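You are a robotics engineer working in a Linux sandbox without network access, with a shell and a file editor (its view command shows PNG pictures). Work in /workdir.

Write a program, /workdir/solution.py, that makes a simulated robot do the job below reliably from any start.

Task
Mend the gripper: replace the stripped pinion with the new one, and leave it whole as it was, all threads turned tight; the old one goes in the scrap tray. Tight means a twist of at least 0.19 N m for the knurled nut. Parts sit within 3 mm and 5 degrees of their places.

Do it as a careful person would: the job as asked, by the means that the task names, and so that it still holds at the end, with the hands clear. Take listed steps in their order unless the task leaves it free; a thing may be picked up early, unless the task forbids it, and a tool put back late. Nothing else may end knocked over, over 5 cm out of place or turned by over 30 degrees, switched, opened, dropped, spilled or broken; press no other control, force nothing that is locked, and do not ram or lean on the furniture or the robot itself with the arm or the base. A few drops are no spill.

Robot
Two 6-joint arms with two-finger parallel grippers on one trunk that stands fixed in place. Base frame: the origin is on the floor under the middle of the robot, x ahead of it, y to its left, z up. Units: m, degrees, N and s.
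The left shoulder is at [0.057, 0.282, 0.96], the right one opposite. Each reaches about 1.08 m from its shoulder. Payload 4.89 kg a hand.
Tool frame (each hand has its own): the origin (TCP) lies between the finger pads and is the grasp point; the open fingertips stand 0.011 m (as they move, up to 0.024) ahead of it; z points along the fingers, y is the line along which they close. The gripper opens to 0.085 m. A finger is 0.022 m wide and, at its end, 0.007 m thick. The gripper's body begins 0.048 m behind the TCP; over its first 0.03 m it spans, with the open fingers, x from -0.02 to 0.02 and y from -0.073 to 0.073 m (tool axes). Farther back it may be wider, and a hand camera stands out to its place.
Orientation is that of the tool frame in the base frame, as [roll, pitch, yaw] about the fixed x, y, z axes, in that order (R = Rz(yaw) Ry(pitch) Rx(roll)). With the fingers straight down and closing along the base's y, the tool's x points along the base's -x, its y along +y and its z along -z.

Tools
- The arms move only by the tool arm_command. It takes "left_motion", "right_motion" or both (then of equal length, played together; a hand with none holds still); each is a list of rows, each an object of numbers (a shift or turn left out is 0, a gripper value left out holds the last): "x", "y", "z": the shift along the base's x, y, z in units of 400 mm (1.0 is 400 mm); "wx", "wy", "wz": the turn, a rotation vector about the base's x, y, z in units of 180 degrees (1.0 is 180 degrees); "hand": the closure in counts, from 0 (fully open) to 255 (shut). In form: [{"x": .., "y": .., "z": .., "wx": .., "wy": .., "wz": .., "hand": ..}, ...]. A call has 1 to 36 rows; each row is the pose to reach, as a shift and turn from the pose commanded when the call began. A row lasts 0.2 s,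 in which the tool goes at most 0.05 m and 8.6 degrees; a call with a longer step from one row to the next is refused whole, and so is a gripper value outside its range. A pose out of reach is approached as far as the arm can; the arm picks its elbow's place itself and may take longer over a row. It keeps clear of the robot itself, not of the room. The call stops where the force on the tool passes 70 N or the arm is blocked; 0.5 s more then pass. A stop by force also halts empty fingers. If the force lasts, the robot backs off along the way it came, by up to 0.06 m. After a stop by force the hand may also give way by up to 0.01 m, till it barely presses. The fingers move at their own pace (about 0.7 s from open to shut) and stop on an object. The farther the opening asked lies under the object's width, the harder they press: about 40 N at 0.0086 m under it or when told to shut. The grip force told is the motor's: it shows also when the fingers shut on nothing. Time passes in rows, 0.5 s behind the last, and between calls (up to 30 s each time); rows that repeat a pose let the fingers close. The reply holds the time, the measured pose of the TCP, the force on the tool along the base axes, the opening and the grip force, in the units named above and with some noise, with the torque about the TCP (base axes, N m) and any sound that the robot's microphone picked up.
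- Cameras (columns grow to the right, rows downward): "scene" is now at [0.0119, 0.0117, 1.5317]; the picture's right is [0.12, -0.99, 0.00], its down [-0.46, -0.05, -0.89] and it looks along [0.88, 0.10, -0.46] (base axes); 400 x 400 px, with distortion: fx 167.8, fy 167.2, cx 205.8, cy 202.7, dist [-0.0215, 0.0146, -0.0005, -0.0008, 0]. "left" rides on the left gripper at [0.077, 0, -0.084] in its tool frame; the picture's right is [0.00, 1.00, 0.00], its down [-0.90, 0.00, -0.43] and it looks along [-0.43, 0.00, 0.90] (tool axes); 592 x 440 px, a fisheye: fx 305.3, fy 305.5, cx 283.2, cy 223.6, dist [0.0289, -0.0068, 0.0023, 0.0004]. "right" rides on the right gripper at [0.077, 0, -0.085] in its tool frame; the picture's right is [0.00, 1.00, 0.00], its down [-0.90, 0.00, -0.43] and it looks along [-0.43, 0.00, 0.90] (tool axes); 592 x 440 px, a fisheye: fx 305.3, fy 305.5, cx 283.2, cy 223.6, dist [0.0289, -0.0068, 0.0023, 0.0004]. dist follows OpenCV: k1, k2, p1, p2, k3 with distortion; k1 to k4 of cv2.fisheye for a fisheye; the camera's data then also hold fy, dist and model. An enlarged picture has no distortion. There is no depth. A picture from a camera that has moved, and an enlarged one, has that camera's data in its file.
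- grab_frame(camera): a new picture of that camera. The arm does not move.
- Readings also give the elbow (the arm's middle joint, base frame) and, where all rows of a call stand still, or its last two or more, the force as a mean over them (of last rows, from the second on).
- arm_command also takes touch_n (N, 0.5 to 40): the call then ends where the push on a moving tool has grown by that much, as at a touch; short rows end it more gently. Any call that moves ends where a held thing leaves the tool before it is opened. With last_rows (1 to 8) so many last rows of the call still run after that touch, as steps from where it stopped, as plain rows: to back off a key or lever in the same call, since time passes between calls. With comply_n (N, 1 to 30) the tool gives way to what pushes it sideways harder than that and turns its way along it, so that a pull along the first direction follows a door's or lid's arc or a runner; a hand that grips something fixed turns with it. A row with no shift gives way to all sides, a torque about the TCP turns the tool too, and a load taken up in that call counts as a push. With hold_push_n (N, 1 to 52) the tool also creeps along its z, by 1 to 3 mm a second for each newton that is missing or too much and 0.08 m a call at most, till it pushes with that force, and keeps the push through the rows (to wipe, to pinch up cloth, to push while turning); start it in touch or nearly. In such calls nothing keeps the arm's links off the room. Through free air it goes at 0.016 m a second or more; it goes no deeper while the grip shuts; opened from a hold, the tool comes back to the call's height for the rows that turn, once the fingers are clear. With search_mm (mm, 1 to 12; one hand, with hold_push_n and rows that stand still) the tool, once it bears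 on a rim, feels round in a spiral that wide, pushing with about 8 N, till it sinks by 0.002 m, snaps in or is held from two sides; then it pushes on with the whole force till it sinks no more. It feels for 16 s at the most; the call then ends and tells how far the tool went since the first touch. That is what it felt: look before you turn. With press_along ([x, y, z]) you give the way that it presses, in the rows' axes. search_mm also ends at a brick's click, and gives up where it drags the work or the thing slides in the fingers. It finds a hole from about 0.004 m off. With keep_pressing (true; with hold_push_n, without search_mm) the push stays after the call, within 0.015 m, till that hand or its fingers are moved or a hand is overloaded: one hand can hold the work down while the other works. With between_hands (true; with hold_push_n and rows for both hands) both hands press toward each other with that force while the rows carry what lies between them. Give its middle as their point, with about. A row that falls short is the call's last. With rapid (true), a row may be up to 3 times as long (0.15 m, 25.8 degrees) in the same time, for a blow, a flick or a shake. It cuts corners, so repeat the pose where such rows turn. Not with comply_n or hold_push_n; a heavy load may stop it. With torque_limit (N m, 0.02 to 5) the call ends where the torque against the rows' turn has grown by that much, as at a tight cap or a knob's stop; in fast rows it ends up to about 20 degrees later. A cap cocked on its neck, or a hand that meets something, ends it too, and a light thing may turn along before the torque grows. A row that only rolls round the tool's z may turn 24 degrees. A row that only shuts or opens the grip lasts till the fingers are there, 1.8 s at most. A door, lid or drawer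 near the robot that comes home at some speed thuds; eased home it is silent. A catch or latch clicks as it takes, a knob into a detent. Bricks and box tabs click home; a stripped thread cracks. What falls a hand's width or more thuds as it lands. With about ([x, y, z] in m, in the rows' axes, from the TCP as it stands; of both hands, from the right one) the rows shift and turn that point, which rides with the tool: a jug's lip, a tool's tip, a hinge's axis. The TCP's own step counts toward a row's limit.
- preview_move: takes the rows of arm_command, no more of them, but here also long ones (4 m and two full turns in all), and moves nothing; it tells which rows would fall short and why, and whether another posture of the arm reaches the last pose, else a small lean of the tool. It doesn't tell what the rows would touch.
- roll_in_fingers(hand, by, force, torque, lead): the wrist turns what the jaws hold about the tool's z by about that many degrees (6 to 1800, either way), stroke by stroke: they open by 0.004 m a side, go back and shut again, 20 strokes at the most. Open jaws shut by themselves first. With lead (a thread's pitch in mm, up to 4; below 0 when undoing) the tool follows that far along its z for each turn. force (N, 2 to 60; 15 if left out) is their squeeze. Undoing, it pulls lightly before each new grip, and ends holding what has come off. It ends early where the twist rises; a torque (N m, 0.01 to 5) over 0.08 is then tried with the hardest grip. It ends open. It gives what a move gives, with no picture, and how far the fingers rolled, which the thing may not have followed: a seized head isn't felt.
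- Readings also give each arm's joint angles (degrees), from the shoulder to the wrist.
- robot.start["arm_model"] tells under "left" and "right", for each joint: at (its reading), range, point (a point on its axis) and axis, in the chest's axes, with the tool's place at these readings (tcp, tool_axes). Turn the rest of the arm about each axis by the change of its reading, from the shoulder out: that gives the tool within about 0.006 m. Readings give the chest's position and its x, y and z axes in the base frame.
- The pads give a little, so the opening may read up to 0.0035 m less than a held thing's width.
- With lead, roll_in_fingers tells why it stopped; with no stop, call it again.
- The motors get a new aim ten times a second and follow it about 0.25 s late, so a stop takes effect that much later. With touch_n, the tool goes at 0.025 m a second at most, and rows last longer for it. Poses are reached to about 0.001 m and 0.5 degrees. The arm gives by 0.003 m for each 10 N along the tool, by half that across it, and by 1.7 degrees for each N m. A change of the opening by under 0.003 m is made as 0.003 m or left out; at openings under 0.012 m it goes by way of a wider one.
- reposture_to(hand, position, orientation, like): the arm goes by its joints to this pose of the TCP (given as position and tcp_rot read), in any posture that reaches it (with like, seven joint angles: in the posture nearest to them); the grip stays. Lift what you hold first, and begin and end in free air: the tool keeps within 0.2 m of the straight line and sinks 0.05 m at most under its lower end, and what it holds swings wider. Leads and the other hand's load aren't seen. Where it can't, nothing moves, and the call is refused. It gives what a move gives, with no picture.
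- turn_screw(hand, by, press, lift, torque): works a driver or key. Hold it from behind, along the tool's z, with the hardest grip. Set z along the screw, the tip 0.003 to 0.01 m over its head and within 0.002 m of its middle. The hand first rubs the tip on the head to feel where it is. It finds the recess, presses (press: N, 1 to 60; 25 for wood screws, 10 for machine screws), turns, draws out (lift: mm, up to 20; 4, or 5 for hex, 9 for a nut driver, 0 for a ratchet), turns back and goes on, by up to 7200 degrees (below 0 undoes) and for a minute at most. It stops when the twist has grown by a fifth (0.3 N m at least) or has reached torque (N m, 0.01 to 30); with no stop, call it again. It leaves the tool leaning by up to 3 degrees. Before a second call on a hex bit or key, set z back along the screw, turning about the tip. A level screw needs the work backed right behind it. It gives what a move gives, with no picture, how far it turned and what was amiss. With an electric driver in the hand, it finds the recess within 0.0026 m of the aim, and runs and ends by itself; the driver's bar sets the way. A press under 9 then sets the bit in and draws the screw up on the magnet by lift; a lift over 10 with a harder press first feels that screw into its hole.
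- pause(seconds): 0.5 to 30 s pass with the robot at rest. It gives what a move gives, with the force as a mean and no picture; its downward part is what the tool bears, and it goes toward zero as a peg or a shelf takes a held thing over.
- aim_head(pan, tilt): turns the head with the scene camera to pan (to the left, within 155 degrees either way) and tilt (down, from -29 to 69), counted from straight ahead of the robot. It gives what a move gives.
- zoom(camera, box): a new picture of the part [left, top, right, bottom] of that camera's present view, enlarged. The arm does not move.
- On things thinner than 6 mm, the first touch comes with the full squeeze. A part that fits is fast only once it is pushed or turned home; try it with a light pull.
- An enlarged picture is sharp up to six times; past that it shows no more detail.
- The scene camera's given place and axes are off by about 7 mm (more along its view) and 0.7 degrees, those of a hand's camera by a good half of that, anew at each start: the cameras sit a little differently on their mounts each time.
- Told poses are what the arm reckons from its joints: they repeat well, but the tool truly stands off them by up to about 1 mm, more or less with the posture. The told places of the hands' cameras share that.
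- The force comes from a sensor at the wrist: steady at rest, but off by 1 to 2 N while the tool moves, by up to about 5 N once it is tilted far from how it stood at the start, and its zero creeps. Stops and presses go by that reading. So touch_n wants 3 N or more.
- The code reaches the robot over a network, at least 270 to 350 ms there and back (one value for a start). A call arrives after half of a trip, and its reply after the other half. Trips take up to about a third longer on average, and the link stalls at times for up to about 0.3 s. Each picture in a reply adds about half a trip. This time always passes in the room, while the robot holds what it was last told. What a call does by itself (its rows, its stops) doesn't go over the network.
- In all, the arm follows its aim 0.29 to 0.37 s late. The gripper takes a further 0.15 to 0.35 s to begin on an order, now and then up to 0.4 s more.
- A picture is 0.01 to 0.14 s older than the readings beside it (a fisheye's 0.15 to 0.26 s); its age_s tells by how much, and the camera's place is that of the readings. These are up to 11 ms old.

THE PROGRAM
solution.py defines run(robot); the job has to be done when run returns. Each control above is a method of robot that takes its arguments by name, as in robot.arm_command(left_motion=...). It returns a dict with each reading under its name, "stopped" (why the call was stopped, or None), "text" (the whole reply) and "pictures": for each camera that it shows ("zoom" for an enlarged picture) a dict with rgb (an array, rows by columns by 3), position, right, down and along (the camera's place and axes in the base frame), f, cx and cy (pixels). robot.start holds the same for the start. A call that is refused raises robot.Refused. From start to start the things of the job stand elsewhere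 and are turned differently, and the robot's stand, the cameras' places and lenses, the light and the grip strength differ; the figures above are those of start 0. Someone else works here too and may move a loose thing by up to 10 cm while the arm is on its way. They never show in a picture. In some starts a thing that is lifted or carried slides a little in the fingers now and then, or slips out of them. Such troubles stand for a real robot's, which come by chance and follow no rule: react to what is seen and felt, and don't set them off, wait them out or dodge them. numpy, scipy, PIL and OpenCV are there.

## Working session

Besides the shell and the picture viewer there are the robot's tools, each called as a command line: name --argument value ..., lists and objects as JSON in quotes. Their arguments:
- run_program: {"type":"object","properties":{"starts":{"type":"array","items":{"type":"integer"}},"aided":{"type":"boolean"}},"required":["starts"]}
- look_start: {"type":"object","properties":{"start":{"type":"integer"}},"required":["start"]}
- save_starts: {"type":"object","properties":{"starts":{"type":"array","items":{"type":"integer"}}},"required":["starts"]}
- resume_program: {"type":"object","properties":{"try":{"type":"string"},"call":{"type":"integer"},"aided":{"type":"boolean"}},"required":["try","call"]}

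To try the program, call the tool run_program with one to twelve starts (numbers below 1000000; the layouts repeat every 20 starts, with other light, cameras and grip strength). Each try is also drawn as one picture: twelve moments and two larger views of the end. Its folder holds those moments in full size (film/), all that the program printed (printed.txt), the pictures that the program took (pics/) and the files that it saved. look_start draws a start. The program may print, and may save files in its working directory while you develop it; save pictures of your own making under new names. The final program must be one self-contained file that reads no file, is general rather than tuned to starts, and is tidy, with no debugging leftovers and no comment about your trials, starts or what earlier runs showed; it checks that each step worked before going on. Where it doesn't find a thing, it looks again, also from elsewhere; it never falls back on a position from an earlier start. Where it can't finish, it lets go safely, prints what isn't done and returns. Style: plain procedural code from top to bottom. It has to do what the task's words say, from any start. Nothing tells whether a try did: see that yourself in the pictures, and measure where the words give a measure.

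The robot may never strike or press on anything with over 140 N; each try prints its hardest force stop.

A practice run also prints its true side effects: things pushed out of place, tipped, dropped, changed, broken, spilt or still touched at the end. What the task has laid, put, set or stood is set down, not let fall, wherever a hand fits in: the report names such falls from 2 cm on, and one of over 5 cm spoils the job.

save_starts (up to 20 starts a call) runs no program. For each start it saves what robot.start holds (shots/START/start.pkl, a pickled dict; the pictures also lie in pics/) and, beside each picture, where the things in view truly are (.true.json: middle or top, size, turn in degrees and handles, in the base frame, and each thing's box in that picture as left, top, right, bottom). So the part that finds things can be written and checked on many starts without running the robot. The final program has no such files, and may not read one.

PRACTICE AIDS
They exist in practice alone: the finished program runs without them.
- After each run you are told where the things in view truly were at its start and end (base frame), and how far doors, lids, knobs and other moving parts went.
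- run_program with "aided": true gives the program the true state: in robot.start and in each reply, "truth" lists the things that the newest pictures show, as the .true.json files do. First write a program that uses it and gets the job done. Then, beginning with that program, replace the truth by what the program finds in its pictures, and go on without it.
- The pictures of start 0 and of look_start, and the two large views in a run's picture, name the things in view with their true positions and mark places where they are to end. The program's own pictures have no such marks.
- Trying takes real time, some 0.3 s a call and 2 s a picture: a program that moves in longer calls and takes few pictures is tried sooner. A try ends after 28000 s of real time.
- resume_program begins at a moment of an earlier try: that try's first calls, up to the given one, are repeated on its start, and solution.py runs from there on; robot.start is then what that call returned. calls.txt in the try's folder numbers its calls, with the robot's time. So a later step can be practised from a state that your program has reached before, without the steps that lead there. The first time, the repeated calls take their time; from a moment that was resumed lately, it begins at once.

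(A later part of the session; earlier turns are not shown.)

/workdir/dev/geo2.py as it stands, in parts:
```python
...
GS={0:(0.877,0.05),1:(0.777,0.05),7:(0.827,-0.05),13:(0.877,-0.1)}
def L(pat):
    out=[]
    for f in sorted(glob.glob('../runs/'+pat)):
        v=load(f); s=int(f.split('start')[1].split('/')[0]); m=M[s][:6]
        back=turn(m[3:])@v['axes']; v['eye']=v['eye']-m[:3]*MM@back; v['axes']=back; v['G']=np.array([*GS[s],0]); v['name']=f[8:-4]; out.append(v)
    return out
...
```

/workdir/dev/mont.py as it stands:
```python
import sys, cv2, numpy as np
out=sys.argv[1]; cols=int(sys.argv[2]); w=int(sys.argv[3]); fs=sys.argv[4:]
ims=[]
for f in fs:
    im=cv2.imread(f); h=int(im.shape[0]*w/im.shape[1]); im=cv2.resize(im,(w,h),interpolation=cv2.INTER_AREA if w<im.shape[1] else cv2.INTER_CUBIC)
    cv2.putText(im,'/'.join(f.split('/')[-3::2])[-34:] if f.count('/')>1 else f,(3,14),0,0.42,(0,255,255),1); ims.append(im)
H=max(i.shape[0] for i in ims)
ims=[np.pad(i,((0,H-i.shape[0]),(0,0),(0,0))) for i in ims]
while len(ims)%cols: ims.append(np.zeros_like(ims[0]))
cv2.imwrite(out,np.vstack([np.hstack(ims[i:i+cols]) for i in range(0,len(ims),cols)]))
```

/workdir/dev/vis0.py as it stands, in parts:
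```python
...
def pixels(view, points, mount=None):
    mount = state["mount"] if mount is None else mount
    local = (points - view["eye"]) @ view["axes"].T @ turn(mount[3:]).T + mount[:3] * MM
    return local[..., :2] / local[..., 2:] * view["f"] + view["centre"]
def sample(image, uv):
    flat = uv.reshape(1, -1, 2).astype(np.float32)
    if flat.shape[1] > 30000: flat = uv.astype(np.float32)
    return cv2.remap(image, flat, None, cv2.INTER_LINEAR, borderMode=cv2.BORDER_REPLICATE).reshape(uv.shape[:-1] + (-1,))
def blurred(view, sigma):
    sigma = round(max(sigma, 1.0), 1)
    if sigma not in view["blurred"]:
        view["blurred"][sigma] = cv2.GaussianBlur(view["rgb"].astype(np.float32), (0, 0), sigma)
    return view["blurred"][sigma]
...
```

View /tmp/m1.png

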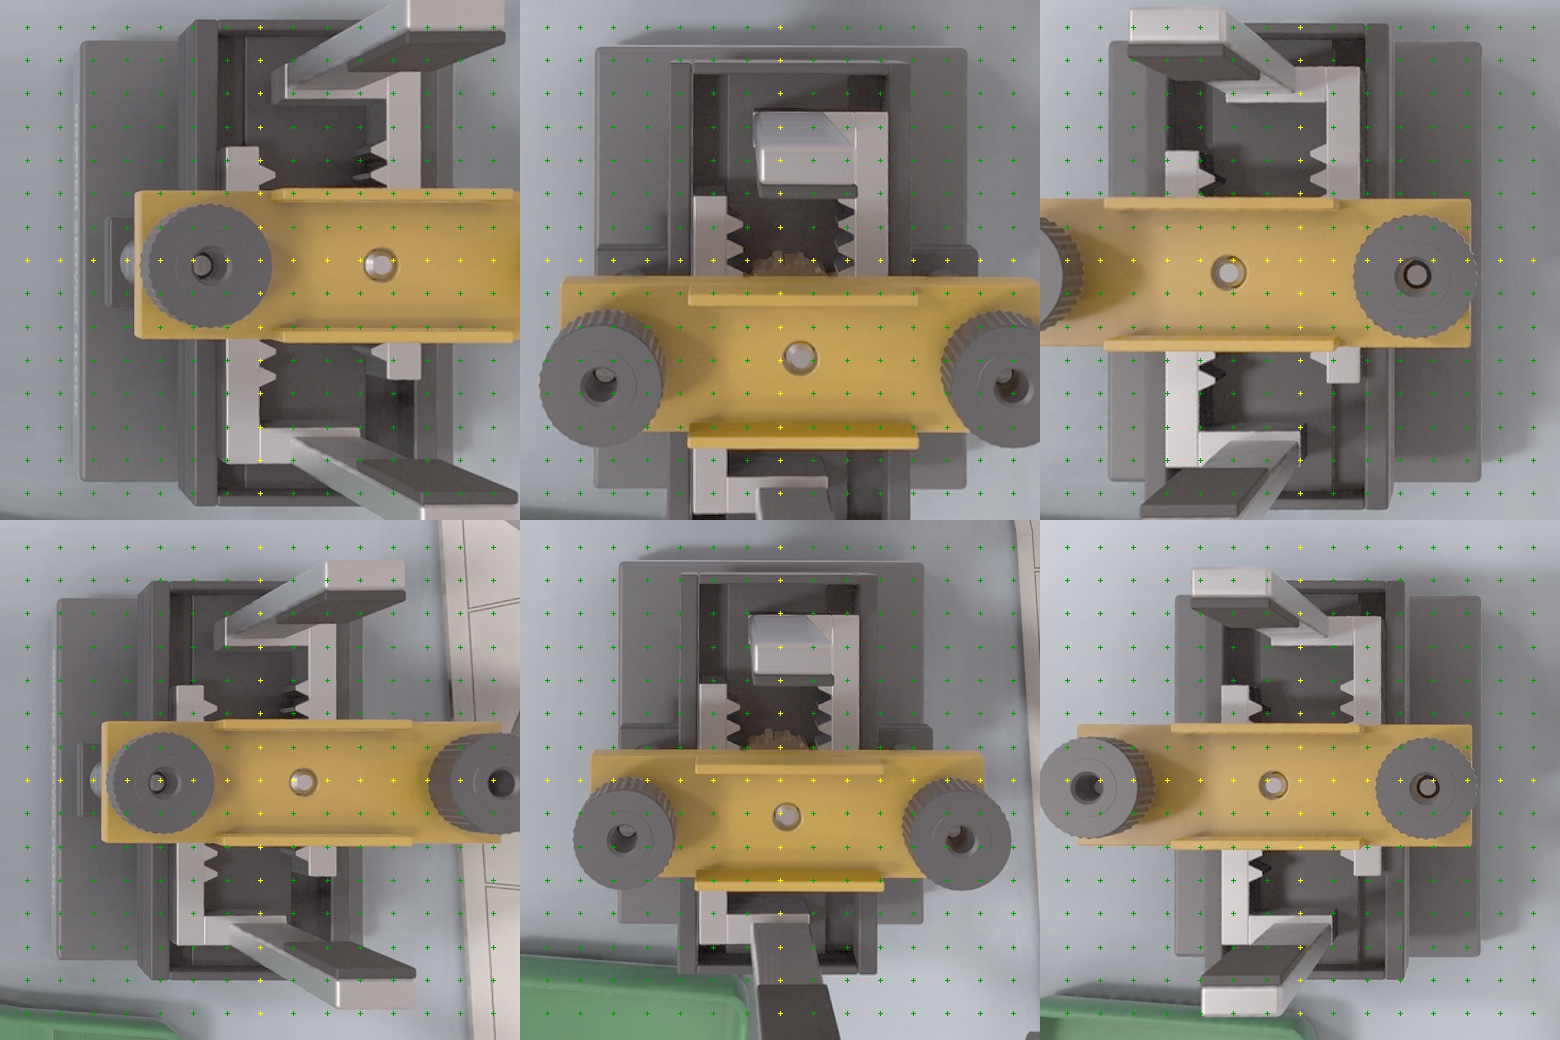

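```bash
cd /workdir/dev; grep -ah "^tip z" ../runs/007_start{0,1,7,13}/printed.txt | awk '{print $NF}' | tr '\n' ' '; grep -ah "^touch" ../runs/007_start{0,1,7,13}/printed.txt | sed 's/.*F=/F=/' | cut -c1-26 | tr '\n' ' '; echo; cat > t4.py <<'EOF'
from geo2 import *
def col(v,p,r=1.0):
    g=np.array([[a,b,0] for a in (-r,0,r) for b in (-r,0,r)])*MM
    return np.median(sample(blurred(v,2),pixels(v,np.array(p)+g)),0)
def ch(c): c=c+6; return np.array([np.log(c[0]/c[1]),np.log(c[2]/c[1]),np.log(c.mean())])
for s in GS:
    g=lambda n:L(f'007_start{s}/v*{n}.png')[0]
    v=g('collar_parked'); G=v['G']; T=np.median(v['rgb'][:250].reshape(-1,3),0); t=ch(T)
    o={'collar':col(v,G+[-.1+.0057,.05,.75],.3),'nut':col(g('nut0_parked'),G+[-.1+.008,.1,.754]),'bracket':col(g('cal0'),G+[.012,0,.823]),'base':col(g('cal0'),G+[-.048,.04,.752]),
       'rack':col(g('empty2'),G+[-.02,.015,.795]),'old':col(g('old_on'),G+[.0065,0,.805],.3),'red':col(g('scrap'),G+[.01,.215,.744]),'oldscrap':col(g('scrap'),G+[-.01+.0065,.18,.765],.3)}
    print(s,T,np.round(t,2),{k:np.round(ch(c)-t,2).tolist() for k,c in o.items()})
v=L('008*/v01*.png')[0]; t=ch(np.median(L('008*/v07*.png')[0]['rgb'][:250].reshape(-1,3),0))
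print(np.round(ch(col(v,[.766+.007,-.104,.765],.3))-t,2),np.round(ch(col(v,[.766-.022,-.104,.744]))-t,2))
EOF
python t4.py; cd ../runs; python ../dev/mont.py /tmp/m1.png 4 400 007_start{0,1,7,13}/head.png 007_start{0,1,7,13}/v24*.png
```

```text
0.83730004] 0.83803362] 0.8372] 0.83720007] 0.83760032] 0.83770007] 0.83770004] 0.83771438] F=[-0.97, 0.76, 4.86] T=[- F=[0.55, 0.17, 4.99] T=[-0 F=[-1.48, -0.07, 4.48] T=[ F=[-1.69, 0.71, 5.06] T=[- F=[-1.92, -0.58, 5.3] T=[- F=[-1.5, -0.45, 4.77] T=[- F=[-1.96, -0.22, 4.79] T=[ F=[-1.14, 0.08, 5.58] T=[- 
0 [146. 152. 164.] [-0.04  0.07  5.08] {'collar': [0.41, -1.16, -0.71], 'nut': [0.11, -0.03, -1.16], 'bracket': [0.41, -1.06, -0.52], 'base': [0.08, -0.03, -1.2], 'rack': [0.14, -0.08, -0.29], 'old': [0.39, -0.52, -1.07], 'red': [1.11, -0.2, -0.59], 'oldscrap': [0.43, -0.51, -0.72]}
1 [175. 179. 184.] [-0.02  0.03  5.22] {'collar': [0.42, -1.16, -0.69], 'nut': [0.1, -0.03, -1.28], 'bracket': [0.42, -0.98, -0.73], 'base': [0.08, -0.02, -1.04], 'rack': [0.14, -0.08, -0.33], 'old': [0.42, -0.52, -1.35], 'red': [1.1, -0.22, -0.63], 'oldscrap': [0.4, -0.57, -0.63]}
7 [136. 140. 147.] [-0.03  0.05  4.99] {'collar': [0.34, -1.1, -0.26], 'nut': [0.1, -0.04, -1.11], 'bracket': [0.39, -1.09, -0.28], 'base': [0.07, -0.02, -0.91], 'rack': [0.13, -0.07, -0.13], 'old': [0.39, -0.52, -0.65], 'red': [1.09, -0.2, -0.41], 'oldscrap': [0.39, -0.54, -0.35]}
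13 [127. 136. 144.] [-0.07  0.05  4.95] {'collar': [0.4, -1.15, -0.52], 'nut': [0.11, -0.04, -1.03], 'bracket': [0.4, -1.09, -0.26], 'base': [0.08, -0.02, -0.87], 'rack': [0.13, -0.07, -0.12], 'old': [0.39, -0.51, -0.71], 'red': [1.11, -0.21, -0.41], 'oldscrap': [0.41, -0.56, -0.39]}
[ 0.1  -0.11  0.23] [-0.54 -0.57 -0.78]
```

View /tmp/m1.png

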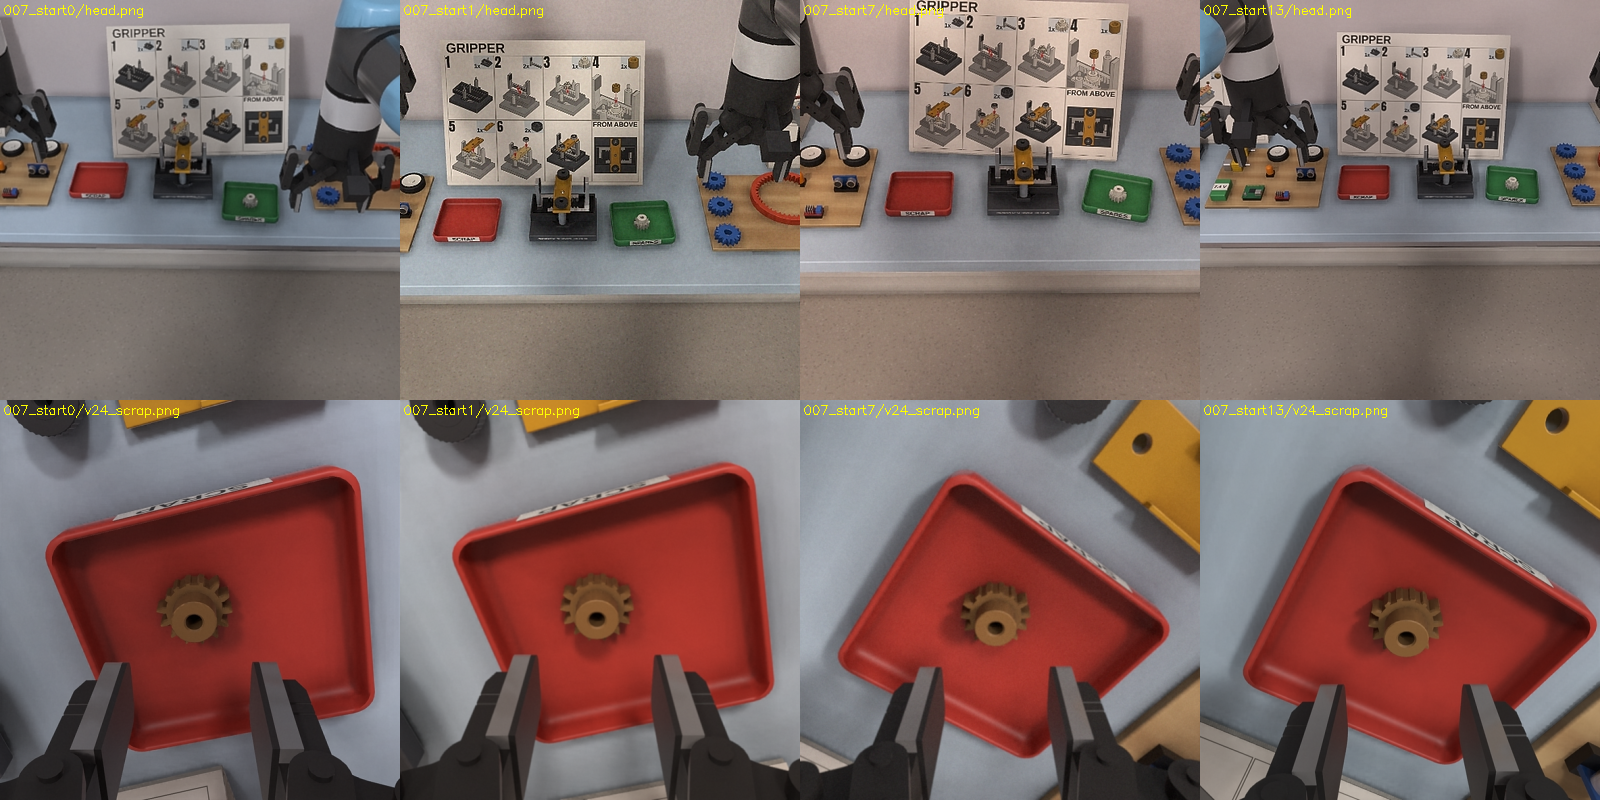

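```bash
cd /workdir; ls; ls dev; cat dev/base.py; cat dev/vis0.py
```

```text
dev
pics
runs
shots
solution.py
start0
tab.py
base.py
e1.py
e2.py
e3.py
e4.py
e5.py
e6.py
e7.py
e8.py
e9.py
geo1.py
geo2.py
geo3.py
mont.py
mounts.pkl
parts
t1.py
t2.py
t3.py
t4.py
vis0.py
import numpy as np, cv2, pickle, time
from scipy.spatial.transform import Rotation as Rot

DOWN = np.array([[-1.,0,0],[0,1,0],[0,0,-1]])
S = {'aim':{}}
def rz(d): return Rot.from_euler('z', d, degrees=True).as_matrix()
def ry(d): return Rot.from_euler('y', d, degrees=True).as_matrix()
def rx(d): return Rot.from_euler('x', d, degrees=True).as_matrix()
def pose(hand):
    r = S['last']
    return np.array(r[hand+'_position']), Rot.from_euler('xyz', r[hand+'_tcp_rot'], degrees=True).as_matrix()
def note(r, sync=()):
    if 'left_position' in r: S['last'] = r
    for h in sync: S['aim'][h] = pose(h)
    return r
def counts(w): return int(np.clip(round((0.0872-w)/0.0003466),0,255))
def row(d, w, g=None):
    o = dict(zip(['x','y','z','wx','wy','wz'], [float(v) for v in list(np.array(d)/0.4)+list(np.array(w)/180)]))
    if g is not None: o['hand'] = counts(g)
    return o
def play(robot, hand, steps, **kw):
    r = note(robot.arm_command(**{hand+'_motion': [row(*s) for s in steps]}, **kw))
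    p, R = S['aim'][hand]
    if r['stopped'] or 'hold_push_n' in kw or 'comply_n' in kw: S['aim'][hand] = pose(hand)
    else: S['aim'][hand] = (p+steps[-1][0], Rot.from_rotvec(steps[-1][1], degrees=True).as_matrix()@R)
    return r
def move(robot, hand, p, R=None, grip=None, step=0.04, astep=8.0, hold=0, **kw):
    while True:
        p0, R0 = S['aim'][hand]
        if R is None: R = R0
        d = np.array(p) - p0
        w = Rot.from_matrix(R @ R0.T).as_rotvec(degrees=True)
        n = max(1, int(np.ceil(max(np.linalg.norm(d)/step, np.linalg.norm(w)/astep))))
        m = min(n, 36-hold)
        r = play(robot, hand, [(d*i/n, w*i/n, grip) for i in list(range(1, m+1)) + [m]*hold], **kw)
        if m == n or r['stopped']: return r
Z3 = np.zeros(3)
def grip(robot, hand, w, hold=2):
    return play(robot, hand, [(Z3,Z3,w)]*(1+hold))
def roll(robot, hand, deg, lead=0, astep=23.5, pre=None, post=None, hold=0, **kw):
    z = S['aim'][hand][1][:,2]
    n = int(np.ceil(abs(deg)/astep))
    st = [(z*lead*deg/360*i/n, z*deg*i/n, None) for i in range(1,n+1)]
    st += [st[-1]]*hold
    if pre is not None: st = [(Z3,Z3,pre)] + st
    if post is not None: st += [(st[-1][0], st[-1][1], post)]
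    return play(robot, hand, st, **kw)
def keep(name, pic):
    cv2.imwrite(name+'.png', pic['rgb'][:,:,::-1])
    pickle.dump(pic, open(name+'.pkl','wb'))
def brief(r, hand):
    skip = ('chest','head','left_','right_','clock','left joints','right joints')
    extra = [l for l in r['text'].split('\n') if not l.startswith(skip)]
    e = np.round((pose(hand)[0]-S['aim'][hand][0])*1000,1).tolist()
    return f"t={r.get('clock')} p={r.get(hand+'_position')} e={e} r={r.get(hand+'_tcp_rot')} F={r.get(hand+'_mean force',r.get(hand+'_wrist_force'))} T={r.get(hand+'_torque')} w={r.get(hand+'_grip_width')} g={r.get(hand+'_gripper_force')} j3,6={r.get(hand+'_joint angles')[3::3]} stop={(r['stopped'] or '')[:60]} {[e for e in extra if not e.startswith('stopped')]}"
def truth(r, *names):
    return [(x['name'], x.get('centre'), x.get('yaw'), x.get('tilt')) for x in r.get('truth') or [] if any(n in x['name'] for n in names)]
TIP = 0.0236
UP = np.array([0,0,1.])
def frame(yaw, tilt=0): return rz(yaw)@ry(-tilt)@DOWN
def tipof(hand):
    p,R = pose(hand); return p+TIP*R[:,2]
def aimtip(hand):
    p,R = S['aim'][hand]; return p+TIP*R[:,2]
def go(robot, hand, tip, R=None, **kw):
    if R is None: R = S['aim'][hand][1]
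    return move(robot, hand, np.array(tip)-TIP*R[:,2], R, **kw)
def elbow(hand, tip, R):
    s = 1 if hand=='left' else -1
    z = R[:,2]
    w = np.array(tip)-(TIP+0.242)*z-np.array([0.06,0.42*s,0.96])
    a = np.arctan2(w[1],w[0])+s*np.arcsin(0.134/np.hypot(*w[:2]))
    u = np.array([np.cos(a),np.sin(a),0]); n = np.cross(UP,u)
    k = np.cross(z,n); k/=np.linalg.norm(k)
    w = w-0.1*k
    c = ((w@u)**2+w[2]**2-0.425**2-0.392**2)/(2*0.425*0.392)
    return np.degrees(np.arccos(min(c,1)))
def lean(hand, tip, yaw, bend=14):
    for t in np.arange(0,45,0.5):
        if elbow(hand,tip,frame(yaw,t))>=bend: return t
    return 45
def bearing(hand, p):
    return np.degrees(np.arctan2(p[1]-(0.42 if hand=='left' else -0.42), p[0]-0.06))
def look(robot, hand, point, radius, tag):
    p,R = pose(hand)
    c = (np.array(point)-p)@R-np.array([0.077,0,-0.0845])
    v = np.array([c[1], c@[-0.9026,0,-0.4305], c@[-0.4305,0,0.9026]])
    th = np.arctan2(np.hypot(*v[:2]),v[2]); d = v[:2]/max(np.hypot(*v[:2]),1e-9)
    cam = S.get('cam') or robot.start['pictures'][hand]
    uv = np.array([cam['cx'],cam['cy']])+cam['f']*th*(1+0.0289*th*th)*d
    h = float(np.clip(cam['f']*radius/np.linalg.norm(v),49,215))
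    uv = np.clip(uv,[h,h],[592-h,440-h])
    r = robot.zoom(camera=hand, box=[int(uv[0]-h),int(uv[1]-h),int(uv[0]-h)+int(2*h),int(uv[1]-h)+int(2*h)])
    pic = dict(r['pictures']['zoom']); pic['tool']=pose(hand); pic['truth']=r.get('truth'); pic['width']=S['last'][hand+'_grip_width']; pic['point']=np.array(point)
    S['n']=S.get('n',0)+1
    rgb=pic.pop('rgb'); cv2.imwrite(f"v{S['n']:02d}_{tag}.png", rgb[:,:,::-1]); pickle.dump(pic,open(f"v{S['n']:02d}_{tag}.pkl",'wb')); pic['rgb']=rgb
    print('   look',S['n'],tag,truth(r,'nut','rack','pinion','collar','bracket'))
    return pic
import numpy as np, cv2, pickle, glob
from scipy.optimize import least_squares
from scipy.spatial.transform import Rotation
UP = np.array([0, 0, 1.0]); MM = 0.001
state = {"mount": np.zeros(6)}
def turn(vector): return Rotation.from_rotvec(vector, degrees=True).as_matrix()
def rz(d): return turn([0, 0, d])
def ry(d): return turn([0, d, 0])
def ring(radius, z, x=0.0, wall=False, n=40):
    a = np.linspace(0, 2 * np.pi, n, endpoint=False)
    out = np.c_[np.cos(a), np.sin(a), 0 * a]
    return np.stack([(radius * out + [x, 0, z]) * MM, np.cross(UP, out), out if wall else 0 * out + UP], axis=1)
def line(p, q, n, facing=UP):
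    p, q = np.array(p, float), np.array(q, float)
    s = (np.arange(n)[:, None] + 0.5) / n
    return np.stack([(p + s * (q - p)) * MM, 0 * s + (q - p) / np.linalg.norm(q - p), 0 * s + facing], axis=1)
def put(edges, place, rotation=np.eye(3)):
    moved = edges @ rotation.T
    moved[:, 0] += place
    return moved
def as_view(pic):
    return {"rgb": pic["rgb"], "eye": np.array(pic["position"]), "f": pic["f"], "centre": np.array([pic["cx"], pic["cy"]]),
            "axes": np.array([pic["right"], pic["down"], pic["along"]]), "blurred": {}}
def pixels(view, points, mount=None):
    mount = state["mount"] if mount is None else mount
    local = (points - view["eye"]) @ view["axes"].T @ turn(mount[3:]).T + mount[:3] * MM
    return local[..., :2] / local[..., 2:] * view["f"] + view["centre"]
def sample(image, uv):
    flat = uv.reshape(1, -1, 2).astype(np.float32)
    if flat.shape[1] > 30000: flat = uv.astype(np.float32)
    return cv2.remap(image, flat, None, cv2.INTER_LINEAR, borderMode=cv2.BORDER_REPLICATE).reshape(uv.shape[:-1] + (-1,))
def blurred(view, sigma):
    sigma = round(max(sigma, 1.0), 1)
    if sigma not in view["blurred"]:
        view["blurred"][sigma] = cv2.GaussianBlur(view["rgb"].astype(np.float32), (0, 0), sigma)
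    return view["blurred"][sigma]
def trace(view, edges, mount=None):
    uv, ahead = pixels(view, np.array([edges[:, 0], edges[:, 0] + 0.1 * MM * edges[:, 1]]), mount)
    normal = (ahead - uv) @ [[0, 1], [-1, 0]]
    normal /= np.linalg.norm(normal, axis=1, keepdims=True) + 1e-9
    sight = view["eye"] - edges[:, 0]
    distance = np.linalg.norm(sight, axis=1)
    seen = ((edges[:, 2] * sight).sum(1) > 0.15 * distance) & (uv > 4).all(1) & (uv < np.array(view["rgb"].shape[1::-1]) - 5).all(1)
    x, y, z = ((edges[:, 0] - view["tip"]) @ view["R"]).T / MM
    gap = np.abs(y) - view["width"] / MM / 2
    seen &= ~((gap > -0.5) & (gap < 30) & (x < 11) & (z < (11 - x) * (108 + z) / (77 - x)))
    return uv, normal, seen, view["f"] * MM / np.median(distance)
def contrast(image, uv, normal):
    a, b = sample(image, uv + normal), sample(image, uv - normal)
    return np.linalg.norm(a - b, axis=-1) / np.sqrt((a + b).mean(-1) / 200 + 0.1) / 2
def score(view, edges, blur, mount=None):
    uv, normal, seen, scale = trace(view, edges, mount)
    if seen.sum() < 8: return 0.0
    sigma = max(round(blur * scale), 1)
    image = blurred(view, sigma)
    uv, normal = uv[seen], normal[seen]
    across, along = contrast(image, uv, normal), contrast(image, uv, normal @ [[0, 1], [-1, 0]])
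    return float(np.mean((across - along) * sigma / ((across + along) * sigma + 6)))
def match(view, edges, reach, mount=None):
    uv, normal, seen, scale = trace(view, edges, mount)
    n = max(int(reach * scale), 3)
    steps = np.arange(-n - 1, n + 2)
    spots = uv[:, None] + steps[:, None] * normal[:, None]
    image = blurred(view, 1.3)
    strength = contrast(image, spots, normal[:, None])
    inner = strength[:, 1:-1]
    peak = (inner >= strength[:, :-2]) & (inner >= strength[:, 2:])
    best = np.argmax(peak * np.minimum(inner, 8) * (1 - 0.7 * np.abs(steps[1:-1]) / n), axis=1) + 1
    i = np.arange(len(uv))
    a, b, c = strength[i, best - 1], strength[i, best], strength[i, best + 1]
    offset = steps[best] + np.clip(0.5 * (a - c) / np.minimum(a - 2 * b + c, -1e-6), -1, 1)
    weight = seen * np.clip((b - 0.7) / 2, 0, 1) * peak.any(1)
    return uv + offset[:, None] * normal, normal, weight, seen, scale, offset
def fit(views, model, start, spread, reaches=(1.5, 0.8, 0.4)):
    x, start, spread = np.array(start, float), np.array(start, float), np.array(spread, float)
    for reach in reaches:
        edges, mount = model(x)
        found = [match(v, e, reach, mount) for v, e in zip(views, edges)]
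        def misses(x):
            edges, mount = model(x)
            out = [((pixels(v, e[:, 0], mount) - f[0]) * f[1]).sum(1) / f[4] / (reach / 4) for v, e, f in zip(views, edges, found)]
            out = [np.sign(r) * np.sqrt(np.log1p(r * r)) * f[2] for r, f in zip(out, found)]
            return np.concatenate(out + [(x - start) / spread])
        x = least_squares(misses, x, x_scale=spread, max_nfev=12).x
    edges, mount = model(x)
    found = [match(v, e, 0.5, mount) for v, e in zip(views, edges)]
    quality = [((f[2] > 0.2) & (np.abs(f[5]) < max(0.25 * f[4], 1.2))).sum() / max(f[3].sum(), 8) for f in found]
    return x, quality
def load(f):
    p = pickle.load(open(f[:-4] + '.pkl', 'rb'))
    if 'rgb' not in p: p['rgb'] = cv2.imread(f[:-4] + '.png')[:, :, ::-1].copy()
    v = as_view(p); v['pic'] = p
    if 'tool' in p:
        t, R = p['tool']; a = np.radians(25.5)
        v['eye'] = t + R @ [0.077, 0, -0.0845]
        v['axes'] = np.array([[0, 1, 0], [-np.cos(a), 0, -np.sin(a)], [-np.sin(a), 0, np.cos(a)]]) @ R.T
        v['tip'] = t + 0.0236 * R[:, 2]; v['R'] = R; v['width'] = p['width']
    return v
def draw(view, edges, mount=None, up=1):
    im = cv2.resize(view['rgb'][:, :, ::-1], None, fx=up, fy=up, interpolation=cv2.INTER_CUBIC).copy()
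    uv, normal, seen, scale = trace(view, edges, mount)
    f = match(view, edges, 0.5, mount)
    for p, w, o in zip(uv[seen], f[2][seen], f[5][seen]):
        good = w > 0.2 and abs(o) < max(0.25 * scale, 1.2)
        cv2.circle(im, tuple(np.round(((p + 0.5) * up - 0.5) * 16).astype(int)), 20, (0, 255, 0) if good else (0, 0, 255), -1, cv2.LINE_AA, 4)
    return im
def ortho(view, centre, half, res, mount=None):
    g = np.arange(-half, half + 1e-9, res) * MM
    X, Y = np.meshgrid(g, -g)
    return sample(view['rgb'], pixels(view, np.stack([X, Y, 0 * X], -1) + centre, mount))
def grain(view, sigma):
    """Doubled-angle direction field of the picture's edges, near 1 in length on any clear edge."""
    if ("grain", sigma) not in view["blurred"]:
        image = blurred(view, 1.5)
        gx, gy = cv2.Sobel(image, -1, 1, 0, scale=0.125), cv2.Sobel(image, -1, 0, 1, scale=0.125)
        field = np.dstack([(gx * gx - gy * gy).sum(2), 2 * (gx * gy).sum(2)])
        power = (gx * gx + gy * gy).sum(2)
        floor = 4 * np.median(power) + 0.5 + image.mean(2) / 30
        field /= (np.sqrt(power * cv2.dilate(power, np.ones((5, 5)))) + floor)[..., None]
        view["blurred"]["grain", sigma] = cv2.GaussianBlur(field, (0, 0), sigma)
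    return view["blurred"]["grain", sigma]
def slide(view, edges, radius, step=0.5, mount=None):
    uv, normal, seen, scale = trace(view, edges, mount)
    if seen.sum() < 8: return -1.0, np.zeros(2)
    uv, normal = uv[seen], normal[seen]
    g = np.arange(-radius, radius + step / 2, step) * scale
    shifts = np.stack(np.meshgrid(g, g), -1).reshape(-1, 2)
    field = sample(grain(view, max(round(0.6 * step * scale), 1)), shifts[:, None] + uv)
    want = np.c_[normal[:, 0] ** 2 - normal[:, 1] ** 2, 2 * normal[:, 0] * normal[:, 1]]
    scores = np.einsum("snk,nk->s", field, want) / len(uv)
    return scores.max(), shifts[scores.argmax()]
def ray(view, uv, mount=None):
    mount = state["mount"] if mount is None else mount
    back = turn(mount[3:]) @ view["axes"]
    return view["eye"] - mount[:3] * MM @ back, np.append((uv - view["centre"]) / view["f"], 1) @ back
def on_level(view, uv, z, mount=None):
    eye, way = ray(view, uv, mount)
    return eye + way * (z - eye[2]) / way[2]
```

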